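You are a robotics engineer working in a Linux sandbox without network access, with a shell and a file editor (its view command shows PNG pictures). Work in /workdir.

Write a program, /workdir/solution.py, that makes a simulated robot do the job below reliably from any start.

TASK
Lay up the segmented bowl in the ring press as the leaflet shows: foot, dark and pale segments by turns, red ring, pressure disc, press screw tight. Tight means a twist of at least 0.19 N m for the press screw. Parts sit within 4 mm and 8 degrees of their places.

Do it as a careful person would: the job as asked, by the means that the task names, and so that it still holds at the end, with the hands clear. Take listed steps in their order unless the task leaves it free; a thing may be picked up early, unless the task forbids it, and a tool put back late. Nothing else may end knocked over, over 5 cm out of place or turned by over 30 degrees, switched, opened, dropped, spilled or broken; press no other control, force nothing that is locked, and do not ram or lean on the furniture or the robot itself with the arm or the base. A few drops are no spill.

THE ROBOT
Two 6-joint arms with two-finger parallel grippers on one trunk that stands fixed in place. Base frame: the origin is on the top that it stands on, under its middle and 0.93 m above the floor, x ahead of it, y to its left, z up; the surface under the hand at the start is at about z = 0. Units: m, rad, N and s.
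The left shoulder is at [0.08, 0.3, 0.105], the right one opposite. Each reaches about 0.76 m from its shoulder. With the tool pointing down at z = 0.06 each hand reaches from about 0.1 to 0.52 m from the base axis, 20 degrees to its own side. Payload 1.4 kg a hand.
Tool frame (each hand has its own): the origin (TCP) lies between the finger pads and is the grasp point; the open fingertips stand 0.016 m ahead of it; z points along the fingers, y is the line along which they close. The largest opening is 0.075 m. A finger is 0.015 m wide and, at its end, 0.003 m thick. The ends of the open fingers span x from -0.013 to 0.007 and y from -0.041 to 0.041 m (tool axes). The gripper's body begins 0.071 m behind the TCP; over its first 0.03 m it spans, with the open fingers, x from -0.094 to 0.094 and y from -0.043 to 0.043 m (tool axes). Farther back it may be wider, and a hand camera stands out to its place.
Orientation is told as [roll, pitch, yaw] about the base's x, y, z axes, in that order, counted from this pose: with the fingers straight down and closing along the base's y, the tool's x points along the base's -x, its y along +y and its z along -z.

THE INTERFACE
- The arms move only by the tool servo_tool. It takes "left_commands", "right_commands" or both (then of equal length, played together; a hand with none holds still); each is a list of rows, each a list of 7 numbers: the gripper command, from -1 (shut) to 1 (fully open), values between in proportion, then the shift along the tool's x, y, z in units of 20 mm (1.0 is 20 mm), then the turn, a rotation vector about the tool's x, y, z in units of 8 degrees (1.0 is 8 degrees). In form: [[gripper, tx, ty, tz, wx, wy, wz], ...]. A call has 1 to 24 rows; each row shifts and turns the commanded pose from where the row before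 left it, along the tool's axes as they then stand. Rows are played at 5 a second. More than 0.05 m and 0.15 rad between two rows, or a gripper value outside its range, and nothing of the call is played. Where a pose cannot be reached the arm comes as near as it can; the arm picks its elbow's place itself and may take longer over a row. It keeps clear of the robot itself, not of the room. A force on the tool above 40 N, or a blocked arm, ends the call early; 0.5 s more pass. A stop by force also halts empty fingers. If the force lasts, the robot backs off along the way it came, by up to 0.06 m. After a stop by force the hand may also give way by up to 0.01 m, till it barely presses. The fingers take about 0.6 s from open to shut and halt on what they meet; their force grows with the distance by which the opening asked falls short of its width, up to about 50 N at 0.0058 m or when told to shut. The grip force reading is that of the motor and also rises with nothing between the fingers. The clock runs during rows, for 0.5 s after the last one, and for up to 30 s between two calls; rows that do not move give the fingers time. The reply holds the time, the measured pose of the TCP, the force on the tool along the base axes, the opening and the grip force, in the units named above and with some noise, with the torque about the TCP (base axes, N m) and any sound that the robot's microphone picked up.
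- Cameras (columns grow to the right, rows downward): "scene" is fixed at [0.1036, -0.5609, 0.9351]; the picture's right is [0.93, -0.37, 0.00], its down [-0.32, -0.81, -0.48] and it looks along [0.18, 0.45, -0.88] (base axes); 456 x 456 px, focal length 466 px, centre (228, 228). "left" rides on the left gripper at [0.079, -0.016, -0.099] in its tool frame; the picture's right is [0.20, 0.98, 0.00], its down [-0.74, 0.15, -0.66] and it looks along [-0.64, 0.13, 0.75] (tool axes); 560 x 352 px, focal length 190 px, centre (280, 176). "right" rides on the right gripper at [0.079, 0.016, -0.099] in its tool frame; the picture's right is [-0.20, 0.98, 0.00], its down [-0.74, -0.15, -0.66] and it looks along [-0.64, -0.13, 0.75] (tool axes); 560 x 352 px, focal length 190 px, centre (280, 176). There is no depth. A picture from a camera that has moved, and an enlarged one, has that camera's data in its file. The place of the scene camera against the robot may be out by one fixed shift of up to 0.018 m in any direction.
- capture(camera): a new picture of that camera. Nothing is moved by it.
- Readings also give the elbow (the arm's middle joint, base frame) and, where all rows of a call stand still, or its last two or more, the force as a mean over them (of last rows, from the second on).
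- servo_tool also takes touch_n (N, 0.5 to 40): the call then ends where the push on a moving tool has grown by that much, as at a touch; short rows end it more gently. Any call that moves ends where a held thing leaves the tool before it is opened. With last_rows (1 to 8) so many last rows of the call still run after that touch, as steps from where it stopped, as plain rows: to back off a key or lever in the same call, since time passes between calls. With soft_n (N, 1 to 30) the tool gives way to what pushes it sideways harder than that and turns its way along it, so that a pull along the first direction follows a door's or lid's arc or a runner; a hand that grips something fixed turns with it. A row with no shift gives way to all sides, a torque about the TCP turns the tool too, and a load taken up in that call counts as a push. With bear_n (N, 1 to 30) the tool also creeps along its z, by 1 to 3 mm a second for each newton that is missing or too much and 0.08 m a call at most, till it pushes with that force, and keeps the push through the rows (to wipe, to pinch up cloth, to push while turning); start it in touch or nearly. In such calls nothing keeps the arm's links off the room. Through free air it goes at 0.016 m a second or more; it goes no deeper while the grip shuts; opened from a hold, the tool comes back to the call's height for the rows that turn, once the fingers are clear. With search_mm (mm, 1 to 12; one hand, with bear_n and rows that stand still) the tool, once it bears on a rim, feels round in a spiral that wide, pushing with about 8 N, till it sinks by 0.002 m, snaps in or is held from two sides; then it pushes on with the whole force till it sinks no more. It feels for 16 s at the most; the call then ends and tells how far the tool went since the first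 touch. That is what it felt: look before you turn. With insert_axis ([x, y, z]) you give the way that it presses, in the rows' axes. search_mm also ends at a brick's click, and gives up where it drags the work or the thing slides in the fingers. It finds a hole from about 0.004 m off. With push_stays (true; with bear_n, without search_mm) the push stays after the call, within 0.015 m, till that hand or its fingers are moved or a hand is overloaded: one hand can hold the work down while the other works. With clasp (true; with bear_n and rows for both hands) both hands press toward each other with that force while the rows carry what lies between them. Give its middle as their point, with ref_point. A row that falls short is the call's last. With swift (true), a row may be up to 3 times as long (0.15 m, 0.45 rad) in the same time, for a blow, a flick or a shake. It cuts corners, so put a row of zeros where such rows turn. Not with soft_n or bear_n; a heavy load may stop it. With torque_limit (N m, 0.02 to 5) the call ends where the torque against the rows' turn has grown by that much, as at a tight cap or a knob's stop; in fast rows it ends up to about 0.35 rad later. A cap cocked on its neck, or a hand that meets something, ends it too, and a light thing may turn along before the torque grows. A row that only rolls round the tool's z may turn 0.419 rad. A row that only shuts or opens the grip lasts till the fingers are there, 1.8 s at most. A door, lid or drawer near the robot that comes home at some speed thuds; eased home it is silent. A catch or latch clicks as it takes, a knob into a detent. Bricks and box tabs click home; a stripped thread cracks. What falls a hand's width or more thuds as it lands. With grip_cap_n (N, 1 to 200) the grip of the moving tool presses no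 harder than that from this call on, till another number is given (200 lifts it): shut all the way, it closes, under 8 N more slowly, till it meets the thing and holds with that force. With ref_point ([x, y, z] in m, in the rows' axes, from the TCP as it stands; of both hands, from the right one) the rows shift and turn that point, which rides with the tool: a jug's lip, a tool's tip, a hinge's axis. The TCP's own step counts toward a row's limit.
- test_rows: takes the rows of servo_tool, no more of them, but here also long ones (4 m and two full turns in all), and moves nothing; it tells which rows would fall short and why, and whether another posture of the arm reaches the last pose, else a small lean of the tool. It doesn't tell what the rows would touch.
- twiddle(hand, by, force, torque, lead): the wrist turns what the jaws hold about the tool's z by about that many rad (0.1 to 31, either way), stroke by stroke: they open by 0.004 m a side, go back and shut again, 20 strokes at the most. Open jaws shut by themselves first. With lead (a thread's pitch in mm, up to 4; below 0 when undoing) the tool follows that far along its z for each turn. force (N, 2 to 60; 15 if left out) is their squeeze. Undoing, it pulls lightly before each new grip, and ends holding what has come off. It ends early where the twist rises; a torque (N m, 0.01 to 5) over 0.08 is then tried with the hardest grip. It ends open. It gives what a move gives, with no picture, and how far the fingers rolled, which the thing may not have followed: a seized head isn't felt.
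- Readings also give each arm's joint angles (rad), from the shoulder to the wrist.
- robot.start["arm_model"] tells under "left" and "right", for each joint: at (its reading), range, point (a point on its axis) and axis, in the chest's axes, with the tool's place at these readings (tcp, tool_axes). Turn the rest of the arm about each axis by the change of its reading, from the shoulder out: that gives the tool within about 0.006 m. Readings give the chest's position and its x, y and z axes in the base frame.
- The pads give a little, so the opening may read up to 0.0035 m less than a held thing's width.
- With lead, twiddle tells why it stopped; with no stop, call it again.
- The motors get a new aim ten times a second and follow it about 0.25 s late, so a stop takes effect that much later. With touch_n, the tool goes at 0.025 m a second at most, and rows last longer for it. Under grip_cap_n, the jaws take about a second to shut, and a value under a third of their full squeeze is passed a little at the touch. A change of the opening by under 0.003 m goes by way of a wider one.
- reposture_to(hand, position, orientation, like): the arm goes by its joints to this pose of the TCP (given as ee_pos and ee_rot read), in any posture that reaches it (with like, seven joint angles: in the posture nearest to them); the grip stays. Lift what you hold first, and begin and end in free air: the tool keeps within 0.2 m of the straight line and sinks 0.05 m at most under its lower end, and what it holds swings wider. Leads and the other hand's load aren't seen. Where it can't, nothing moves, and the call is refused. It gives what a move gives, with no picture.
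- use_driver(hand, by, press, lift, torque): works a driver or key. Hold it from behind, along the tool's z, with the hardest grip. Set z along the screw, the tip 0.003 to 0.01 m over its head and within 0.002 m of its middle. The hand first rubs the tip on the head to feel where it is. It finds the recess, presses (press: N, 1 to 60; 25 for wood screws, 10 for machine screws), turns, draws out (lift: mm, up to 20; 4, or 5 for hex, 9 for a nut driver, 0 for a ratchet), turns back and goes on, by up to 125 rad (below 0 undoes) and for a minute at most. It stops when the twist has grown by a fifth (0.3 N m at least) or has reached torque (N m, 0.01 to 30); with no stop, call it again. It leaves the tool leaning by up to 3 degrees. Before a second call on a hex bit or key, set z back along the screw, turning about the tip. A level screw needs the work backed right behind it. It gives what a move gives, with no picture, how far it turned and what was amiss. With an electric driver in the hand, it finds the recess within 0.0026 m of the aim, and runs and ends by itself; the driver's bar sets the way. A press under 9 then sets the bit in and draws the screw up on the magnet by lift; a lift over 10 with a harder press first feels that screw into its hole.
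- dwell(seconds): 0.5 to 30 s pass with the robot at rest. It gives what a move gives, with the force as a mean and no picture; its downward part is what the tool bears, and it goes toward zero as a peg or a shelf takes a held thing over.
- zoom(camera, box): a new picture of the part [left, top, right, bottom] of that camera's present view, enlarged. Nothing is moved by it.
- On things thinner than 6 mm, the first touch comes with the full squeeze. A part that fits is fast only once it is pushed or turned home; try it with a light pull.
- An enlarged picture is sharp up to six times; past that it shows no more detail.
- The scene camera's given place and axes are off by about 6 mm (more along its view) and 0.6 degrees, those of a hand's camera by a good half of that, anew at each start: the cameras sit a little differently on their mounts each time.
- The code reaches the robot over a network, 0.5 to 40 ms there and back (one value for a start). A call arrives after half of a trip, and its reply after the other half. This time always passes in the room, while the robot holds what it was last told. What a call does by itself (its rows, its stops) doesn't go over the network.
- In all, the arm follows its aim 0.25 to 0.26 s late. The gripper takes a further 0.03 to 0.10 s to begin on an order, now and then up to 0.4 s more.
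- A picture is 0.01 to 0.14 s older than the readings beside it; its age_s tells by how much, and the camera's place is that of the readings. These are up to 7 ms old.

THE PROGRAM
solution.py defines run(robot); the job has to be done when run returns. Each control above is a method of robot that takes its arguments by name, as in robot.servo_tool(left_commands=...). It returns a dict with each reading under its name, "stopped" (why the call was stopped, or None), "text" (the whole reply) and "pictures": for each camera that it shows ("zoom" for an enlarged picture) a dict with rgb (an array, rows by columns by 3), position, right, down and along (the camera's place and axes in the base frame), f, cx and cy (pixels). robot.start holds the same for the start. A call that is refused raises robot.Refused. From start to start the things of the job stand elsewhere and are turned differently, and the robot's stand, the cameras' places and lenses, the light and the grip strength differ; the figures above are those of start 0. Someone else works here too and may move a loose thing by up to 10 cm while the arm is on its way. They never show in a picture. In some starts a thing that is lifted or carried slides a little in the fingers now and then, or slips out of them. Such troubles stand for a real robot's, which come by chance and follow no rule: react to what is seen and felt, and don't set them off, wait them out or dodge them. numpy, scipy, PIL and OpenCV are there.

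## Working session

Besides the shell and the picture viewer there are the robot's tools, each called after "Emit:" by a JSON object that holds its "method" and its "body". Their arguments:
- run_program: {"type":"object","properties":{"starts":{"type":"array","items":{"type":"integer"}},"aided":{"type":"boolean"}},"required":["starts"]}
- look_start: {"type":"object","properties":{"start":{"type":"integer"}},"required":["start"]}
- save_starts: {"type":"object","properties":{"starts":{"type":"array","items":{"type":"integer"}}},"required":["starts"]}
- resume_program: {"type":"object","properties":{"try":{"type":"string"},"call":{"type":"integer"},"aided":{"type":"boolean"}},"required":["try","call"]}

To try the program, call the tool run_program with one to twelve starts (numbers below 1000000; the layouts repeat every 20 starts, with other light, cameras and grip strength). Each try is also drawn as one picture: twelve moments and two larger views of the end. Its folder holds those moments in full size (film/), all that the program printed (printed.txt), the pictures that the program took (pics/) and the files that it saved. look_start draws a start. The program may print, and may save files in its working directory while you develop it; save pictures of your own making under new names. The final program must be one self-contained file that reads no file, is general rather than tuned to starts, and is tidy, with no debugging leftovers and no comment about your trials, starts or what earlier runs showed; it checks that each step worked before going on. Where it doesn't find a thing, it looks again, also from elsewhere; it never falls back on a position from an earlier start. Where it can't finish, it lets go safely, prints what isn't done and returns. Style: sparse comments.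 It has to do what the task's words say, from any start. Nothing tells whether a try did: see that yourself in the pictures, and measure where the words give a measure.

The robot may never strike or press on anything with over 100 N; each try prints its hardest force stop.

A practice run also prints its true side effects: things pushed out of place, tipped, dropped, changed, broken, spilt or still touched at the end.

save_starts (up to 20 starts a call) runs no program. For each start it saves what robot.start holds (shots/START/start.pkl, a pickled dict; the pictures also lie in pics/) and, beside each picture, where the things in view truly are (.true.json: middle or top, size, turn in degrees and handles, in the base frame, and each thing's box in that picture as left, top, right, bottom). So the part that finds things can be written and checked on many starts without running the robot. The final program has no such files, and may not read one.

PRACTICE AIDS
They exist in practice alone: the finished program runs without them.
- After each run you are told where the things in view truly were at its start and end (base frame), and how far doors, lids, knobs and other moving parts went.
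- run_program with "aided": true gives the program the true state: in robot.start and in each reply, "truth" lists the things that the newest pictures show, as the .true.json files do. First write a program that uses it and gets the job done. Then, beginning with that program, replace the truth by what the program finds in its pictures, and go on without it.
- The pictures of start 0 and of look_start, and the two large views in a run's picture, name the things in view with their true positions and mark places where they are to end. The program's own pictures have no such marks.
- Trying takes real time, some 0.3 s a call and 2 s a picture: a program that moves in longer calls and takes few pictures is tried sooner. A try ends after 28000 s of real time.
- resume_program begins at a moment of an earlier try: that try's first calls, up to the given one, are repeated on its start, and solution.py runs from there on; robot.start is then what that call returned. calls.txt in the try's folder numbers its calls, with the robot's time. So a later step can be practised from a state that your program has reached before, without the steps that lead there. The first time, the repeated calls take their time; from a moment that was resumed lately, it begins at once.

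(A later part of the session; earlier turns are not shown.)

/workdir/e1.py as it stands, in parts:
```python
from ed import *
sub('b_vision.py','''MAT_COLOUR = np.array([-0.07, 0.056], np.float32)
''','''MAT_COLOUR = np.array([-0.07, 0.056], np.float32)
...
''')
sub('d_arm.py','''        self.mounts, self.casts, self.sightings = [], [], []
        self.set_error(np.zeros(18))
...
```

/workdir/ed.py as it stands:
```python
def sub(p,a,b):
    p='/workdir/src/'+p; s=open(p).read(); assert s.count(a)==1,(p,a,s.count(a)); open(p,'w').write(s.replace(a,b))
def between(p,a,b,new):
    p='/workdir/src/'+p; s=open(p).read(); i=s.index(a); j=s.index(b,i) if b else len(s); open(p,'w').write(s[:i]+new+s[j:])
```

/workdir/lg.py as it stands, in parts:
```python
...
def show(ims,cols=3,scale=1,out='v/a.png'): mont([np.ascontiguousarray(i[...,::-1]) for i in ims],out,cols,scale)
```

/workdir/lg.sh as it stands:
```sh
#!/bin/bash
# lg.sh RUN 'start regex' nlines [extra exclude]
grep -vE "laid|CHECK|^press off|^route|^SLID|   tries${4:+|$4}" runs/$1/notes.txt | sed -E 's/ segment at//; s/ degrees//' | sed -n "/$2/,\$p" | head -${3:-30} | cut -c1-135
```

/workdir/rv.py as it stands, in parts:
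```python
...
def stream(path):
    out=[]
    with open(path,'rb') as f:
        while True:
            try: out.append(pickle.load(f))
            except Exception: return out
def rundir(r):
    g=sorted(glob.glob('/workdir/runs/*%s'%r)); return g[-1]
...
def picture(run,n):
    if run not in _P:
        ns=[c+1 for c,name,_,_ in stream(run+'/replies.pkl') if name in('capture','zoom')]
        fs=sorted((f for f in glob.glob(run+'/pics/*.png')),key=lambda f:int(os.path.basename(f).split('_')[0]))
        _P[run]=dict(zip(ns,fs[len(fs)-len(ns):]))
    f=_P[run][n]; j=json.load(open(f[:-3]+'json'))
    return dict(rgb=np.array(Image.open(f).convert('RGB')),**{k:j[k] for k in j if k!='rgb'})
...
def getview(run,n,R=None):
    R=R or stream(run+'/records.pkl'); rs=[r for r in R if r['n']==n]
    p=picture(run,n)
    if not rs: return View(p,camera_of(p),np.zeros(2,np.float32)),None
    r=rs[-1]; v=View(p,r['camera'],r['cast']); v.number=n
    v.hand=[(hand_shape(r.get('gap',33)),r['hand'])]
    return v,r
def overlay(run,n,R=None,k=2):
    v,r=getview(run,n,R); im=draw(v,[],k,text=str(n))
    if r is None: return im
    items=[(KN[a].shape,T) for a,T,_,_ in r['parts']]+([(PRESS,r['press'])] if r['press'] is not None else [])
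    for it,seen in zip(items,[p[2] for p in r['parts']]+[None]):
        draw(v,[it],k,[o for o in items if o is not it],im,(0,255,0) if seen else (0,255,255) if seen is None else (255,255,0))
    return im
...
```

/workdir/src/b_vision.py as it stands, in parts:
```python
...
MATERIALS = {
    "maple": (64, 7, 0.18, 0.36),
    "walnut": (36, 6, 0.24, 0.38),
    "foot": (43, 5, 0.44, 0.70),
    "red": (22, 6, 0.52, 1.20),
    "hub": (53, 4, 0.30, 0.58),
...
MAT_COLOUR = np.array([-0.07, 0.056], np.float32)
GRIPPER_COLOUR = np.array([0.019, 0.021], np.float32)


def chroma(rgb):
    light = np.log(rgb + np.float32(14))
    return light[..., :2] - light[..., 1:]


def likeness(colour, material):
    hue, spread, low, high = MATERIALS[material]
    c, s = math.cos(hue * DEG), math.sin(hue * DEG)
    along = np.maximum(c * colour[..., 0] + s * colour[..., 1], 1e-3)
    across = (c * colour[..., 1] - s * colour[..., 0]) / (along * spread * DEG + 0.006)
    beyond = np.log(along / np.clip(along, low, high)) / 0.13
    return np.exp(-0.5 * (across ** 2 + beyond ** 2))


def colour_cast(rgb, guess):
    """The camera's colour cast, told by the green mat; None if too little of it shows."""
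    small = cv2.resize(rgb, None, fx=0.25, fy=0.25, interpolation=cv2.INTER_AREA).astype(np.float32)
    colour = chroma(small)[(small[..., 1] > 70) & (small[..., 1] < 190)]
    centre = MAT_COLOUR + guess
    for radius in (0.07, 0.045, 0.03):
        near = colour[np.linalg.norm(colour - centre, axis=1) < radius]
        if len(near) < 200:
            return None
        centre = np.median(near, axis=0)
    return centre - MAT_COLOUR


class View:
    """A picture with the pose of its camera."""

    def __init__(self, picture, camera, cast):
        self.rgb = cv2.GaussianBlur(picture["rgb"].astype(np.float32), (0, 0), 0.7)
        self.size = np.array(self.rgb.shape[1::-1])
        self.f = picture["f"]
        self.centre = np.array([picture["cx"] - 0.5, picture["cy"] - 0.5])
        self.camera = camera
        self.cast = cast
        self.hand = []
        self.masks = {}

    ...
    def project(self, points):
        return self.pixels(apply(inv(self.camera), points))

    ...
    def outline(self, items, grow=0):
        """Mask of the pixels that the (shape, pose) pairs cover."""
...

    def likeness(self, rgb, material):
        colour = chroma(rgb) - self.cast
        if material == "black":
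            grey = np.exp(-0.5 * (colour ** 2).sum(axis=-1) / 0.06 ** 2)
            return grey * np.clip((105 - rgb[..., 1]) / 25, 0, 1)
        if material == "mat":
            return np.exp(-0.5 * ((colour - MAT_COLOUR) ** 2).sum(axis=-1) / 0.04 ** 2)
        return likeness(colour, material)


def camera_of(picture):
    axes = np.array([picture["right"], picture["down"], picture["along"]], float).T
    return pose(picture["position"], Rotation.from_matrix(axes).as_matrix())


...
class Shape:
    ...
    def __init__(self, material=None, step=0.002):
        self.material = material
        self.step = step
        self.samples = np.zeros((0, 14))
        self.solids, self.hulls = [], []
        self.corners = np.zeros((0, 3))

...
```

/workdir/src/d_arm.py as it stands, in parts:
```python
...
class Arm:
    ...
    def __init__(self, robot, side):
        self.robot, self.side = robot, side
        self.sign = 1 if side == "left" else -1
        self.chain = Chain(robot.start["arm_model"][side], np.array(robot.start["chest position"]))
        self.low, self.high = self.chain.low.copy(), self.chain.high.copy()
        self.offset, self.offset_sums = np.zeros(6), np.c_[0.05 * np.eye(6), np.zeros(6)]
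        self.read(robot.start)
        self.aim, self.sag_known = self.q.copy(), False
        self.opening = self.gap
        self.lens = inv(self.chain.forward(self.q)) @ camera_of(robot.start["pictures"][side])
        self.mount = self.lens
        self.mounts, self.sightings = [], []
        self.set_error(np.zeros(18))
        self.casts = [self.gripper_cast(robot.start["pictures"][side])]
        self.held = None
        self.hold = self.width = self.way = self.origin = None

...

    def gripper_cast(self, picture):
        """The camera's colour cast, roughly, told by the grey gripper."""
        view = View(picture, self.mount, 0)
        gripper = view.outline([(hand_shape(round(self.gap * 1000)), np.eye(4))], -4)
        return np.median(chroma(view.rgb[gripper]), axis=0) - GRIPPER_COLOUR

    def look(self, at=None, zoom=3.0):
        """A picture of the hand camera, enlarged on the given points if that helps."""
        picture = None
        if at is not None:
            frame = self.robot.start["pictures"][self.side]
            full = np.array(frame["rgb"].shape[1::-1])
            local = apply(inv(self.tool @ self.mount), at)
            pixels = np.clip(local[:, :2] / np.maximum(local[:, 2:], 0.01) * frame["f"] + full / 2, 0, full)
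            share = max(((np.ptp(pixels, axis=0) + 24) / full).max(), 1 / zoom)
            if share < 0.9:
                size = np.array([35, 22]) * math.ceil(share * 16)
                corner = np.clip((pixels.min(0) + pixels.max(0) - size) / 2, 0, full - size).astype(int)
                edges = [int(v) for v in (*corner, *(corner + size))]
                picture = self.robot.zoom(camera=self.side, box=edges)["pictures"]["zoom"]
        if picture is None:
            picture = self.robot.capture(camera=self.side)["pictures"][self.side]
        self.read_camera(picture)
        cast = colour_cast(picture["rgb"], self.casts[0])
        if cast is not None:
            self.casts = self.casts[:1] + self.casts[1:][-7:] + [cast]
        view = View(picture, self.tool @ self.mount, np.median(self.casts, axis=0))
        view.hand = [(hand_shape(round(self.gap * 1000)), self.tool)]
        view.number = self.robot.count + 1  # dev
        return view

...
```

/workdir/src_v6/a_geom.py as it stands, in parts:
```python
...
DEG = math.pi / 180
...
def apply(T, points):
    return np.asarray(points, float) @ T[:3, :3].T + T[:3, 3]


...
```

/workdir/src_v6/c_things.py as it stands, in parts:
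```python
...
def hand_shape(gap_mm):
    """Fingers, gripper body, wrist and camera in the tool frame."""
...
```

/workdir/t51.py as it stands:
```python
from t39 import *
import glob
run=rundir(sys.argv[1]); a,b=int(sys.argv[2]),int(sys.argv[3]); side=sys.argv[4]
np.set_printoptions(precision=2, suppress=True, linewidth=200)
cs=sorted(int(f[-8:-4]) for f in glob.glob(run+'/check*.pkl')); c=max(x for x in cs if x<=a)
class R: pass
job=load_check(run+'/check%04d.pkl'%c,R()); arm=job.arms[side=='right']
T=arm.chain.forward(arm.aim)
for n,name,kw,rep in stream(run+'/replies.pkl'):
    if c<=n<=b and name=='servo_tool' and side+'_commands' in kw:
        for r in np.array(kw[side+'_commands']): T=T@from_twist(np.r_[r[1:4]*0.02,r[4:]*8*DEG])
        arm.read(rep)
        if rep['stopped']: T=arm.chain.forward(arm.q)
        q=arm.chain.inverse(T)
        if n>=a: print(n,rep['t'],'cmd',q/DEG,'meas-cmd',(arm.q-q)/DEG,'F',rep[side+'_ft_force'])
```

```bash
cd /workdir; cat > e2.py <<'EOF'
from ed import *
sub('b_vision.py','''GRIPPER_COLOUR = np.array([0.019, 0.021], np.float32)
''','''GRIPPER_COLOUR, GRIPPER_GREY = np.array([0.019, 0.021], np.float32), 65
''')
between('b_vision.py','def likeness(colour, material):','    along = np.maximum(','''def likeness(rgb, material, cast, headroom):
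    """How much colours are like a material's. A clipped channel may be brighter than it reads, by up to `headroom`."""
    hue, spread, low, high = MATERIALS[material]
    c, s = math.cos(hue * DEG), math.sin(hue * DEG)
    colour, lift = chroma(rgb) - cast, 0
    for channel, typical in ((1, s * (low + high) / 2), (0, c * (low + high) / 2)):
        colour[..., channel] -= lift
        lift = np.clip(typical - colour[..., channel], 0, headroom) * (rgb[..., channel] > 248)
        colour[..., channel] += lift
''')
sub('b_vision.py','''def colour_cast(rgb, guess):''','''def colour_cast(rgb, guess, exposure):''')
sub('b_vision.py','''(small[..., 1] > 70) & (small[..., 1] < 190)]''','''(small[..., 1] > 70 * exposure) & (small[..., 1] < min(190 * exposure, 240))]''')
sub('b_vision.py','''    def __init__(self, picture, camera, cast):''','''    def __init__(self, picture, camera, cast=(0, 0), exposure=1.0):''')
sub('b_vision.py','''        self.cast = cast
''','''        self.cast, self.exposure = cast, exposure
''')
between('b_vision.py','''    def likeness(self, rgb, material):''','''def camera_of(''','''    def likeness(self, rgb, material):
        if material in MATERIALS:
            return likeness(rgb, material, self.cast, np.clip(math.log(self.exposure) + self.cast[0], 0.05, 0.22))
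        colour = chroma(rgb) - self.cast
        if material == "black":
            grey = np.exp(-0.5 * (colour ** 2).sum(axis=-1) / 0.06 ** 2)
            return grey * np.clip((105 - rgb[..., 1] / self.exposure) / 25, 0, 1)
        return np.exp(-0.5 * ((colour - MAT_COLOUR) ** 2).sum(axis=-1) / 0.04 ** 2)


''')
sub('d_arm.py','''        self.casts = [self.gripper_cast(robot.start["pictures"][side])]
''','''        cast, self.exposure = self.camera_tone(robot.start["pictures"][side])
        self.casts = [cast]
''')
between('d_arm.py','''    def gripper_cast(self, picture):''','''    def look(self''','''    def camera_tone(self, picture):
        """The camera's colour cast and exposure, roughly, told by the grey gripper."""
        view = View(picture, self.mount)
        gripper = view.rgb[view.outline([(hand_shape(round(self.gap * 1000)), np.eye(4))], -4)]
        return np.median(chroma(gripper), axis=0) - GRIPPER_COLOUR, float(np.median(gripper[:, 1])) / GRIPPER_GREY

''')
sub('d_arm.py','''colour_cast(picture["rgb"], self.casts[0])''','''colour_cast(picture["rgb"], self.casts[0], self.exposure)''')
sub('d_arm.py','''np.median(self.casts, axis=0))''','''np.median(self.casts, axis=0), self.exposure)''')
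EOF
python e2.py; sed -n 18,40p src/b_vision.py; grep -n "cast" src/y_dev.py; grep -n "likeness(" src/*.py | grep -v "view.likeness\|self.likeness"; python build.py
./lg.sh 025_start71 'MOVE.*maple.*135' 75
```

```text
def chroma(rgb):
    light = np.log(rgb + np.float32(14))
    return light[..., :2] - light[..., 1:]


def likeness(rgb, material, cast, headroom):
    """How much colours are like a material's. A clipped channel may be brighter than it reads, by up to `headroom`."""
    hue, spread, low, high = MATERIALS[material]
    c, s = math.cos(hue * DEG), math.sin(hue * DEG)
    colour, lift = chroma(rgb) - cast, 0
    for channel, typical in ((1, s * (low + high) / 2), (0, c * (low + high) / 2)):
        colour[..., channel] -= lift
        lift = np.clip(typical - colour[..., channel], 0, headroom) * (rgb[..., channel] > 248)
        colour[..., channel] += lift
    along = np.maximum(c * colour[..., 0] + s * colour[..., 1], 1e-3)
    across = (c * colour[..., 1] - s * colour[..., 0]) / (along * spread * DEG + 0.006)
    beyond = np.log(along / np.clip(along, low, high)) / 0.13
    return np.exp(-0.5 * (across ** 2 + beyond ** 2))


def colour_cast(rgb, guess, exposure):
    """The camera's colour cast, told by the green mat; None if too little of it shows."""
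    small = cv2.resize(rgb, None, fx=0.25, fy=0.25, interpolation=cv2.INTER_AREA).astype(np.float32)
15:    r = dict(gap=round(abs(view.hand[0][0].hulls[0][0][1]) * 2000), n=getattr(view, "number", 0), camera=view.camera, cast=view.cast, press=scene.press, hand=view.hand and view.hand[0][1],
src/b_vision.py:23:def likeness(rgb, material, cast, headroom):
src/b_vision.py:102:    def likeness(self, rgb, material):
src/b_vision.py:104:            return likeness(rgb, material, self.cast, np.clip(math.log(self.exposure) + self.cast[0], 0.05, 0.22))
2364 lines
MOVE 306 337 maple 135 left [427.3 365.1 24.1 1.6 -0.9 -22.9] 5 1.14 False
near 342 0.787 0.991 [1.3 -1.2 -1.1 -2.4 -1.5 -1.6]
near 345 0.674 0.87 [-1.0 0.8 0.3 0.0 -0.2 0.2]
grasp off [-1.5 0.1 -0.7 -0.1 -0.1 0.2]
hold 351 0.698 0.956 [-1.2 -0.4 -0.5 0.0 -0.0 0.3] gap 0.032
in hand [-1.2 -0.4 -0.5 0.0 -0.0 0.3]
hold 353 0.733 0.989 [0.9 0.1 -1.4 -2.2 -2.0 -1.8] gap 0.032
press 353 (0.526 0.766 338)
hold 355 0.667 0.933 [0.2 -0.0 -0.2 0.1 0.1 0.1] gap 0.032
press 355 (0.537 0.784 306)
steer [0.9 -0.5 -0.2 0.1 0.0 -0.1]
hold 357 0.6 0.877 [0.1 0.1 0.0 0.9 0.0 0.9] gap 0.032
press 357 (0.5 0.732 366)
steer [0.9 -0.6 13.2 -0.4 -0.1 1.0]
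TROUBLE 356 something is in the way
hold 360 0.728 0.955 [-0.9 -0.1 1.0 0.2 -0.4 -0.2] gap 0.032
set down [-1.1 0.1 -0.3 0.2 0.2 -0.0]
press 369 (0.512 0.777 511)
found 370 maple [529.6 261.3 22.5 -88.5 -17.0 23.1] 0.531 0
press 372 (0.498 0.718 547)
press 375 (0.524 0.759 514)
MOVE 343 375 maple 135 left [287.3 109.5 27.5 1.2 -0.9 0.5] 6 1.26 False
near 380 0.778 0.93 [-0.5 -1.0 -1.2 -0.6 0.5 -0.7]
near 383 0.768 1 [1.0 1.0 -0.2 0.2 -0.0 0.4]
grasp off [0.7 -0.7 -0.5 0.2 0.2 0.2]
hold 386 0.763 0.978 [-0.4 -0.3 1.1 -0.2 1.9 0.3] gap 0.032
in hand [-0.4 -0.3 1.1 -0.2 1.9 0.3]
hold 388 0.717 0.978 [0.7 0.1 -1.0 -0.9 -1.6 -1.3] gap 0.032
press 388 (0.459 0.671 319)
hold 390 0.662 0.967 [0.7 0.1 -0.5 -0.7 -0.2 -0.2] gap 0.032
press 390 (0.526 0.833 276)
steer [-0.7 -0.5 -2.8 -0.9 -0.2 -0.5]
hold 392 0.652 0.973 [0.5 0.1 -0.3 0.1 -0.1 -0.1] gap 0.032
press 392 (0.454 0.709 354)
steer [0.7 0.1 13.0 -1.3 0.0 -0.2]
TROUBLE 391 something is in the way
hold 395 0.783 1 [-1.7 -0.3 1.7 1.3 1.9 1.4] gap 0.032
set down [-1.1 0.2 0.2 -0.0 -0.0 -0.1]
press 404 (0.517 0.794 506)
press 407 (0.488 0.714 552)
MOVE 376 407 maple 135 left [287.6 109.6 27.6 1.0 -0.8 0.2] 4 1.66 False
near 412 0.739 0.904 [0.2 -0.2 -1.6 -0.8 0.8 -0.6]
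near 415 0.675 0.904 [0.4 0.4 -0.2 0.2 0.1 0.2]
grasp off [-0.5 -0.7 0.2 -0.0 0.1 0.0]
hold 418 0.732 0.988 [-0.7 -0.1 0.8 -0.1 -0.2 -0.3] gap 0.0318
in hand [-0.7 -0.1 0.8 -0.1 -0.2 -0.3]
hold 420 0.679 0.965 [0.8 -0.1 -1.2 -1.6 -0.1 -1.1] gap 0.0318
press 420 (0.547 0.796 392)
hold 422 0.62 0.929 [-0.0 0.1 0.0 1.2 0.4 1.1] gap 0.0318
press 422 (0.571 0.837 363)
steer [-1.3 0.4 -0.3 1.1 0.5 1.2]
hold 425 0.648 0.957 [-0.2 -0.2 0.2 0.3 0.4 -0.2] gap 0.0318
press 425 (0.549 0.804 342)
steer [-0.5 0.5 13.1 -0.2 0.8 -0.1]
TROUBLE 424 something is in the way
hold 428 0.729 0.988 [-0.6 0.2 1.2 -0.0 1.5 0.6] gap 0.0318
set down [-1.2 0.7 -0.4 0.1 0.2 -0.2]
press 437 (0.513 0.789 508)
press 440 (0.501 0.735 548)
press 443 (0.516 0.75 519)
MOVE 413 443 maple 135 right [288.3 110.9 27.5 1.3 -0.2 0.2] 6 1.88 False
near 450 0.875 1 [0.2 0.0 -1.0 -1.3 -0.2 -0.5]
near 453 0.867 1 [0.7 -0.2 0.1 0.4 -0.0 -0.2]
grasp off [0.2 0.2 0.2 0.4 0.0 -0.2]
hold 456 0.833 0.989 [0.2 -0.2 0.1 -0.3 -0.2 -0.7] gap 0.0319
in hand [0.2 -0.2 0.1 -0.3 -0.2 -0.7]
hold 458 0.763 0.966 [-0.1 -0.0 -0.1 -0.1 0.1 -0.4] gap 0.0319
press 458 (0.518 0.786 393)
hold 460 0.719 0.966 [0.2 0.0 -0.1 -0.0 -0.1 0.2] gap 0.0319
press 460 (0.526 0.792 370)
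steer [0.6 1.1 -0.7 -0.2 0.4 0.2]
hold 462 0.752 0.947 [0.0 0.1 0.1 -0.1 0.1 0.5] gap 0.0319
press 462 (0.53 0.817 387)
steer [1.2 0.7 1.1 -0.1 -0.1 0.5]
hold 465 0.793 0.952 [-1.0 0.1 0.7 0.2 0.3 -0.1] gap 0.0319
```

```bash
cd /workdir; python rv.py 025_start71 355 357 425 462; sed -n 1,75p src/c_things.py; python t51.py 025_start71 352 358 left 2>&1 | tail -12
```

```text
# ---------------------------------------------------------------- the things

MAT_TOP = 0.012
PRESS_TOP = 0.042
COURSE = 0.025
FOOT_THICK = 0.012
SPIGOT, PLATE, HUB = 0.007, 0.009, 0.018
BUSH = 0.0048
SCREW_NECK, SCREW_TIP = 0.0194, 0.1005
TIP = 0.0143
OPEN = 0.075


def press_shape():
    """Origin in the middle of the base's top, x toward a flat of the fence."""
    shape = Shape("fence", 0.003)
    shape.prism(ngon(0.09156, 32, 0.096), -0.018, 0, bottom=False, walls=False, tinted=False)
    inner, crest, outer = ngon(0.0625, 8), ngon(0.064, 8), ngon(0.0698, 8)
    shape.loop(outer, 0.0068)
    for i in range(8):
        out = np.r_[unit(outer[i] + outer[i - 1]), 0]
        for line, z, faces in ((outer, 0, (out, -UP)), (inner, 0, (-out, -UP)),
                               (inner, 0.005, (-out, UP - out)), (crest, 0.0068, (UP, UP - out))):
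            shape.edge((*line[i - 1], z), (*line[i], z), *faces)
        shape.solid(np.array([(*line[j], z) for j in (i - 1, i) for line, z in
                              ((inner, 0), (inner, 0.005), (crest, 0.0068), (outer, 0.0068), (outer, 0))]))
        pin = unit(outer[i]) * 0.0784
        shape.prism(ngon(0.004, 16) + pin, 0, 0.030, smooth=True, top=False, bottom=False, tinted=False)
        shape.loop(ngon(0.0035, 8) + pin, 0.0312, tinted=False)
    shape.prism(ngon(0.0089, 16), 0, BUSH, smooth=True, tinted=False)
    shape.loop(ngon(0.00535, 16), BUSH, outward=-1, tinted=False)
    return shape


def segment_shape(material, inner, outer):
    """Origin in the middle, y outward. The edges are eased a little."""
    half = (outer - inner) / 2 - 0.00016
    short, long = (apothem * math.tan(22.5 * DEG) - 0.0004 for apothem in (inner, outer))
    outline = np.array([(-short, -half), (short, -half), (long, half), (-long, half)])
    return Shape(material).prism(outline, 0.00035 - COURSE / 2, COURSE / 2 - 0.00035)


def bored_shape(material, outline, height, bore):
    shape = Shape(material).prism(outline, -height / 2, height / 2)
    shape.loop(ngon(bore, 16), height / 2, outward=-1, tinted=False)
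    return shape


def disc_shape():
    """Origin in the middle of the hub."""
    shape = Shape("hub", 0.003).prism(ngon(0.0199, 24), -HUB / 2, HUB / 2, smooth=True)
    shape.loop(ngon(0.00534, 12), HUB / 2, outward=-1, tinted=False)
    shape.step = 0.005
    shape.prism(ngon(0.068, 48), -HUB / 2 - PLATE, -HUB / 2, walls=False, tinted=False)
    return shape.solid(slab(ngon(0.02, 8), -HUB / 2 - PLATE - SPIGOT, -HUB / 2 - PLATE))


def screw_shape():
    """Origin in the middle of the knob, z from the tip to the knob, x toward a lobe."""
    angle = np.arange(72) * 5 * DEG
    radius = 0.0225 + 0.002 * np.cos(6 * angle)
    shape = Shape("black").prism(radius[:, None] * np.c_[np.cos(angle), np.sin(angle)], -0.0072, 0.0072, smooth=True)
    shape.prism(ngon(0.0115, 16), -SCREW_NECK, -0.0072, smooth=True, top=False)
    shape.step = 0.003
    shape.prism(ngon(0.0047, 16), 0.003 - SCREW_TIP, -SCREW_NECK, smooth=True, top=False, bottom=False, tinted=False)
    shape.loop(ngon(0.0027, 16), -SCREW_TIP, -1, tinted=False)
    return shape


@functools.cache
def hand_shape(gap_mm):
    """Fingers, gripper body, wrist and camera in the tool frame."""
    shape = Shape("black", 0.0015)
    sections = [(TIP, -0.0064, 0.0061, 0.0026), (-0.0153, -0.0275, 0.0083, 0.0062),
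                (-0.040, -0.045, 0.0094, 0.0154), (-0.071, -0.067, 0.011, 0.034)]
353 322.5 cmd [42.88 25.48 76.22 78.92 95.34 93.5 ] meas-cmd [-0.23 -0.51  0.3  -0.35  0.28 -0.44] F [0.2, -0.6, 0.2]
355 324.1 cmd [43.16 24.54 81.93 73.49 95.54 93.62] meas-cmd [-0.14 -1.03 -1.59  1.39  0.16 -0.32] F [1.7, 0.3, 7.2]
357 325.5 cmd [42.72 23.24 71.74 82.82 95.34 92.93] meas-cmd [ 0.28  0.19  0.23 -0.02  0.16  0.42] F [-0.4, 0.4, -1.5]
358 328.0 cmd [ 37.36  10.18 102.26  62.15  93.69  40.68] meas-cmd [ 0.17 -0.42 -0.18 -0.15  0.24  0.29] F [0.4, 0.5, -0.6]
```

View /workdir/v/a.png

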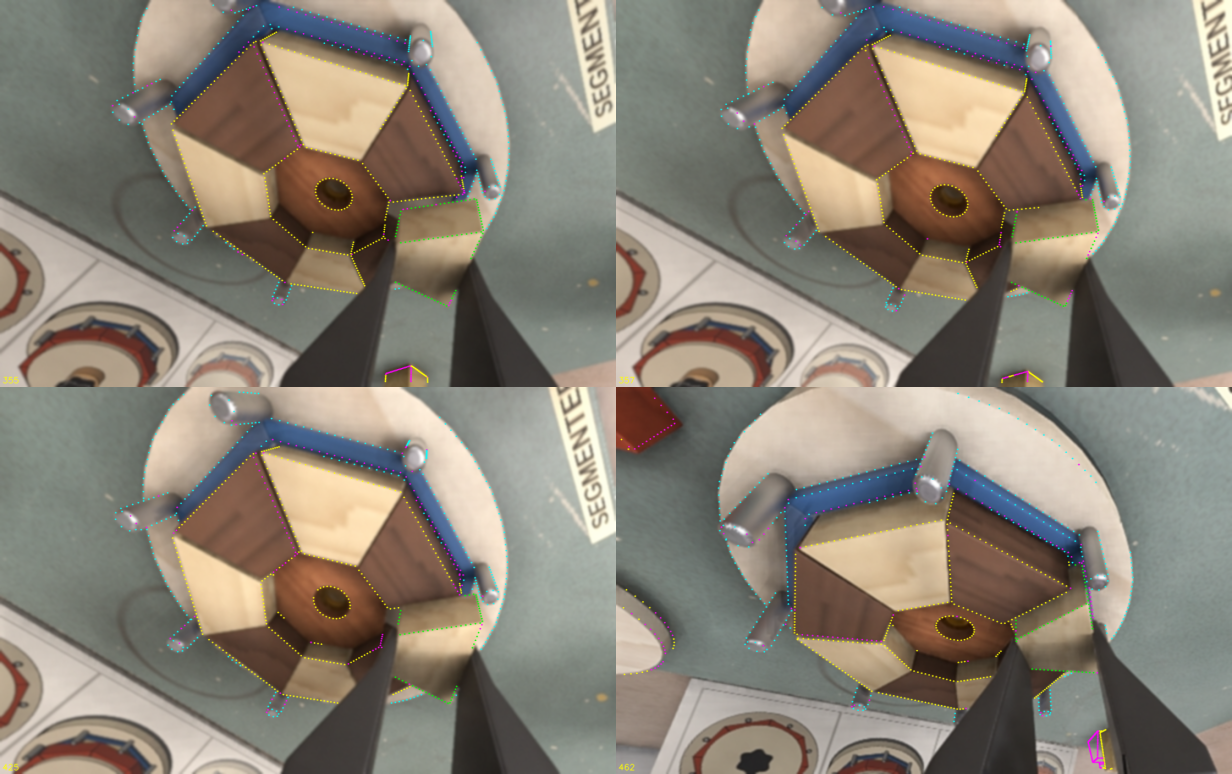

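```bash
cd /workdir; grep -E "laid (3[3-9][0-9]|4[0-7][0-9]) .*(walnut.* (90|180) |maple.* 135)" runs/025_start71/notes.txt | sed -E 's/ segment at//; s/ degrees//' | cut -c1-110 | head -20; ./lg.sh 025_start71 'MOVE.*press screw' 48 'found|gone'
```

```text
   laid 338 walnut 180 0.672 57 (1.97 -0.365 0.0362) (-0.22 -0.109 -2.35)
   laid 338 walnut 90 0.796 77 (0.106 -0.791 0.00504) (-0.0424 -0.321 -0.128)
   laid 369 walnut 180 0.582 76 (1.93 -0.39 0.14) (-0.405 -0.182 -2.02)
   laid 369 walnut 90 0.467 71 (0.471 -0.375 -0.0431) (0.178 -0.0794 0.183)
   laid 372 walnut 180 0.668 53 (1.63 -0.427 0.0887) (0.197 0.188 -2.41)
   laid 372 walnut 90 0.567 43 (0.634 -0.586 0.0102) (-0.00832 0.000649 0.0839)
   laid 375 walnut 180 0.596 97 (1.79 -0.15 0.278) (-0.115 0.299 -2.69)
   laid 375 walnut 90 0.572 71 (0.618 -0.451 -0.00852) (0.118 -0.08 0.0999)
   laid 404 walnut 180 0.591 97 (1.8 -0.802 0.154) (-0.485 0.286 -1.53)
   laid 404 walnut 90 0.44 71 (0.529 -0.335 -0.0653) (0.211 -0.0281 0.318)
   laid 407 walnut 180 0.633 42 (2.01 -0.621 -0.00631) (0.0671 0.0438 -1.84)
   laid 407 walnut 90 0.579 43 (0.704 -0.549 0.0203) (-0.0282 -0.0212 0.0126)
   laid 437 walnut 180 0.584 76 (1.85 -0.525 0.155) (-0.363 -0.131 -1.6)
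   laid 437 walnut 90 0.476 71 (0.448 -0.374 -0.0431) (0.153 -0.0456 0.25)
   laid 440 walnut 180 0.615 43 (1.72 -0.571 0.012) (0.0284 0.0554 -1.66)
   laid 440 walnut 90 0.579 43 (0.763 -0.546 0.00257) (0.0133 0.00411 0.00352)
   laid 443 walnut 180 0.58 80 (1.96 -0.404 0.0759) (-0.234 -0.131 -1.8)
   laid 443 walnut 90 0.58 71 (0.626 -0.449 -0.0235) (0.108 -0.071 0.0487)
   laid 473 walnut 180 0.615 67 (-0.75 0.434 -0.276) (-0.295 0.365 -0.22)
   laid 473 walnut 90 0.85 47 (1.39 -0.458 -0.104) (-0.217 -0.0759 0.238)
MOVE 684 746 press screw left [490.5 253.9 109.5 -0.3 -0.6 28.7] 1 1.11 False
near 752 0.599 0.874 [-0.9 1.8 -0.3 -0.2 -0.2 -0.4]
near 754 0.592 0.819 [0.5 -0.4 0.6 0.4 -1.9 -0.1]
grasp off [-0.6 1.0 -1.2 -0.0 0.3 -0.1]
hold 758 0.562 0.858 [-2.1 -0.2 -1.3 -1.7 0.1 1.0] gap 0.0427
in hand [-2.1 -0.2 -1.3 -1.7 0.1 1.0]
hold 760 0.6 0.931 [0.2 -0.1 -0.0 0.3 0.1 1.1] gap 0.0427
disc 760 0.678 0.886 123 [-0.9 -0.9 0.5 -0.0 -0.5 0.0]
hold 762 0.632 0.941 [0.9 0.1 -0.2 0.0 -0.5 0.5] gap 0.0427
disc 762 0.696 0.919 136 [2.5 0.3 0.5 -0.1 -0.1 0.0]
DISC MOVED
steer [0.4 -0.3 -4.1 0.2 0.3 0.5]
hold 765 0.596 0.911 [-0.9 -0.1 0.2 -0.1 0.5 0.7] gap 0.0427
disc 765 0.714 0.941 136 [-0.6 -0.1 -0.5 0.0 0.0 0.0]
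steer [-1.3 0.1 0.5 0.0 0.5 0.4]
hold 768 0.625 0.948 [0.9 0.2 -0.2 0.0 -0.5 0.1] gap 0.0427
disc 768 0.695 0.909 132 [-0.0 0.4 -0.2 0.0 0.0 0.0]
tip [5.1 0.7 -0.6 0.2 -1.4 -0.1]
hold 771 0.582 0.877 [-0.9 -0.2 0.2 -0.0 0.5 0.4] gap 0.0427
disc 771 0.699 0.912 137 [-0.8 0.2 0.4 0.1 -0.1 0.0]
steer [-0.7 -0.2 -0.2 -0.0 0.4 -0.0]
hold 773 0.593 0.911 [-0.0 -0.0 0.0 0.0 0.0 0.4] gap 0.0427
disc 773 0.699 0.926 136 [0.5 -0.5 -0.0 -0.1 -0.1 0.0]
steer [-0.5 0.3 0.1 0.1 0.3 0.5]
hold 775 0.597 0.934 [0.9 0.2 -0.2 -0.0 -0.5 0.6] gap 0.0427
disc 775 0.695 0.947 133 [0.4 0.3 -0.2 0.0 0.1 -0.0]
tip [4.8 -0.3 -0.5 -0.1 -1.8 0.6]
hold 778 0.58 0.884 [-0.9 -0.2 0.2 0.0 0.5 0.3] gap 0.0427
disc 778 0.689 0.93 129 [0.2 0.1 0.1 0.0 0.0 -0.0]
steer [-0.2 0.5 0.3 0.3 0.2 0.1]
hold 780 0.6 0.949 [0.6 0.1 -0.1 0.0 -0.3 0.1] gap 0.0427
disc 780 0.683 0.877 130 [-0.2 -0.3 -0.0 -0.1 -0.0 0.0]
tip [4.8 1.5 -0.5 0.3 -1.1 0.2]
hold 783 0.585 0.884 [-0.5 -0.1 0.1 -0.0 0.3 0.1] gap 0.0427
disc 783 0.689 0.911 135 [-1.9 -0.5 0.4 0.0 -0.0 -0.0]
steer [-1.6 1.5 -0.2 0.0 0.0 0.3]
hold 785 0.572 0.884 [-0.1 -0.0 0.0 0.0 0.0 0.1] gap 0.0427
disc 785 0.701 0.926 136 [0.2 0.1 -0.1 0.0 -0.1 0.0]
steer [-0.4 0.2 1.1 0.0 0.1 0.1]
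hold 787 0.599 0.935 [0.6 0.1 -0.1 -0.1 -0.3 -0.1] gap 0.0427
disc 787 0.694 0.891 137 [0.5 0.2 -0.2 -0.0 0.1 -0.0]
tip [2.4 -0.7 -0.4 -0.0 -1.8 -0.3]
hold 790 0.579 0.904 [-0.6 -0.1 0.1 0.1 0.3 0.3] gap 0.0427
disc 790 0.683 0.898 127 [1.2 0.3 -0.3 0.1 0.1 0.0]
steer [-0.2 -1.0 0.2 0.2 -0.1 0.1]
hold 792 0.589 0.89 [-0.0 -0.0 0.0 -0.0 0.0 -0.1] gap 0.0427
disc 792 0.688 0.912 125 [0.0 0.0 0.2 -0.0 -0.0 0.0]
steer [0.3 0.4 -0.2 0.3 0.0 -0.3]
```

```bash
cd /workdir; cat > t66.py <<'EOF'
from rv import *
run=rundir(sys.argv[1]); R=stream(run+'/records.pkl'); ims=[]
for n in map(int,sys.argv[2:]):
    v,r=getview(run,n,R); im=overlay(run,n,R,4)
    d=[T for a,T,_,_ in r['parts'] if a=='disc'][0]
    c=(v.project(apply(d,(0,0,0.009)))*4).astype(int); x=np.clip(c[0]-300,0,im.shape[1]-600); y=np.clip(c[1]-250,0,im.shape[0]-600)
    ims.append(im[y:y+600,x:x+600].copy())
show(ims,3,0.7)
EOF
python t66.py 025_start71 760 765 768 778 780 787; grep -E "^(tip|disc|steer|hold) " runs/025_start71/notes.txt | sed -n '/hold 8[3-9]/,$p' | head -14 | cut -c1-100
```

```text
hold 84 0.81 1 [-0.6 -0.0 1.3 -0.2 0.1 0.0] gap 0.0321
hold 86 0.732 0.949 [-1.1 -0.3 -1.0 -0.6 0.1 0.4] gap 0.0321
hold 88 0.717 0.949 [0.5 0.3 0.4 0.7 -0.1 -0.0] gap 0.0321
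steer [-1.0 1.9 -0.7 0.5 -0.2 -0.1]
hold 92 0.648 0.949 [-0.1 -0.3 -0.2 -0.7 -0.3 0.5] gap 0.0321
steer [1.0 -1.6 -1.7 -0.5 -0.5 0.5]
hold 95 0.621 0.848 [0.7 0.5 0.6 0.6 0.0 -0.4] gap 0.0321
steer [0.4 -0.9 0.8 0.3 0.1 -0.5]
hold 98 0.656 0.932 [0.1 -0.2 0.1 -1.1 -0.1 0.7] gap 0.0321
hold 117 0.708 0.937 [-1.3 0.3 2.7 -0.0 -1.1 -0.1] gap 0.032
hold 120 0.702 0.987 [0.1 -0.1 0.1 -0.4 -0.8 0.5] gap 0.032
hold 122 0.724 0.936 [0.2 0.1 0.1 -0.1 -0.3 -0.2] gap 0.032
steer [-0.3 -2.2 0.4 -0.0 -0.3 -0.3]
hold 125 0.669 0.918 [-0.3 -0.2 -0.7 -0.2 3.0 0.5] gap 0.032
```

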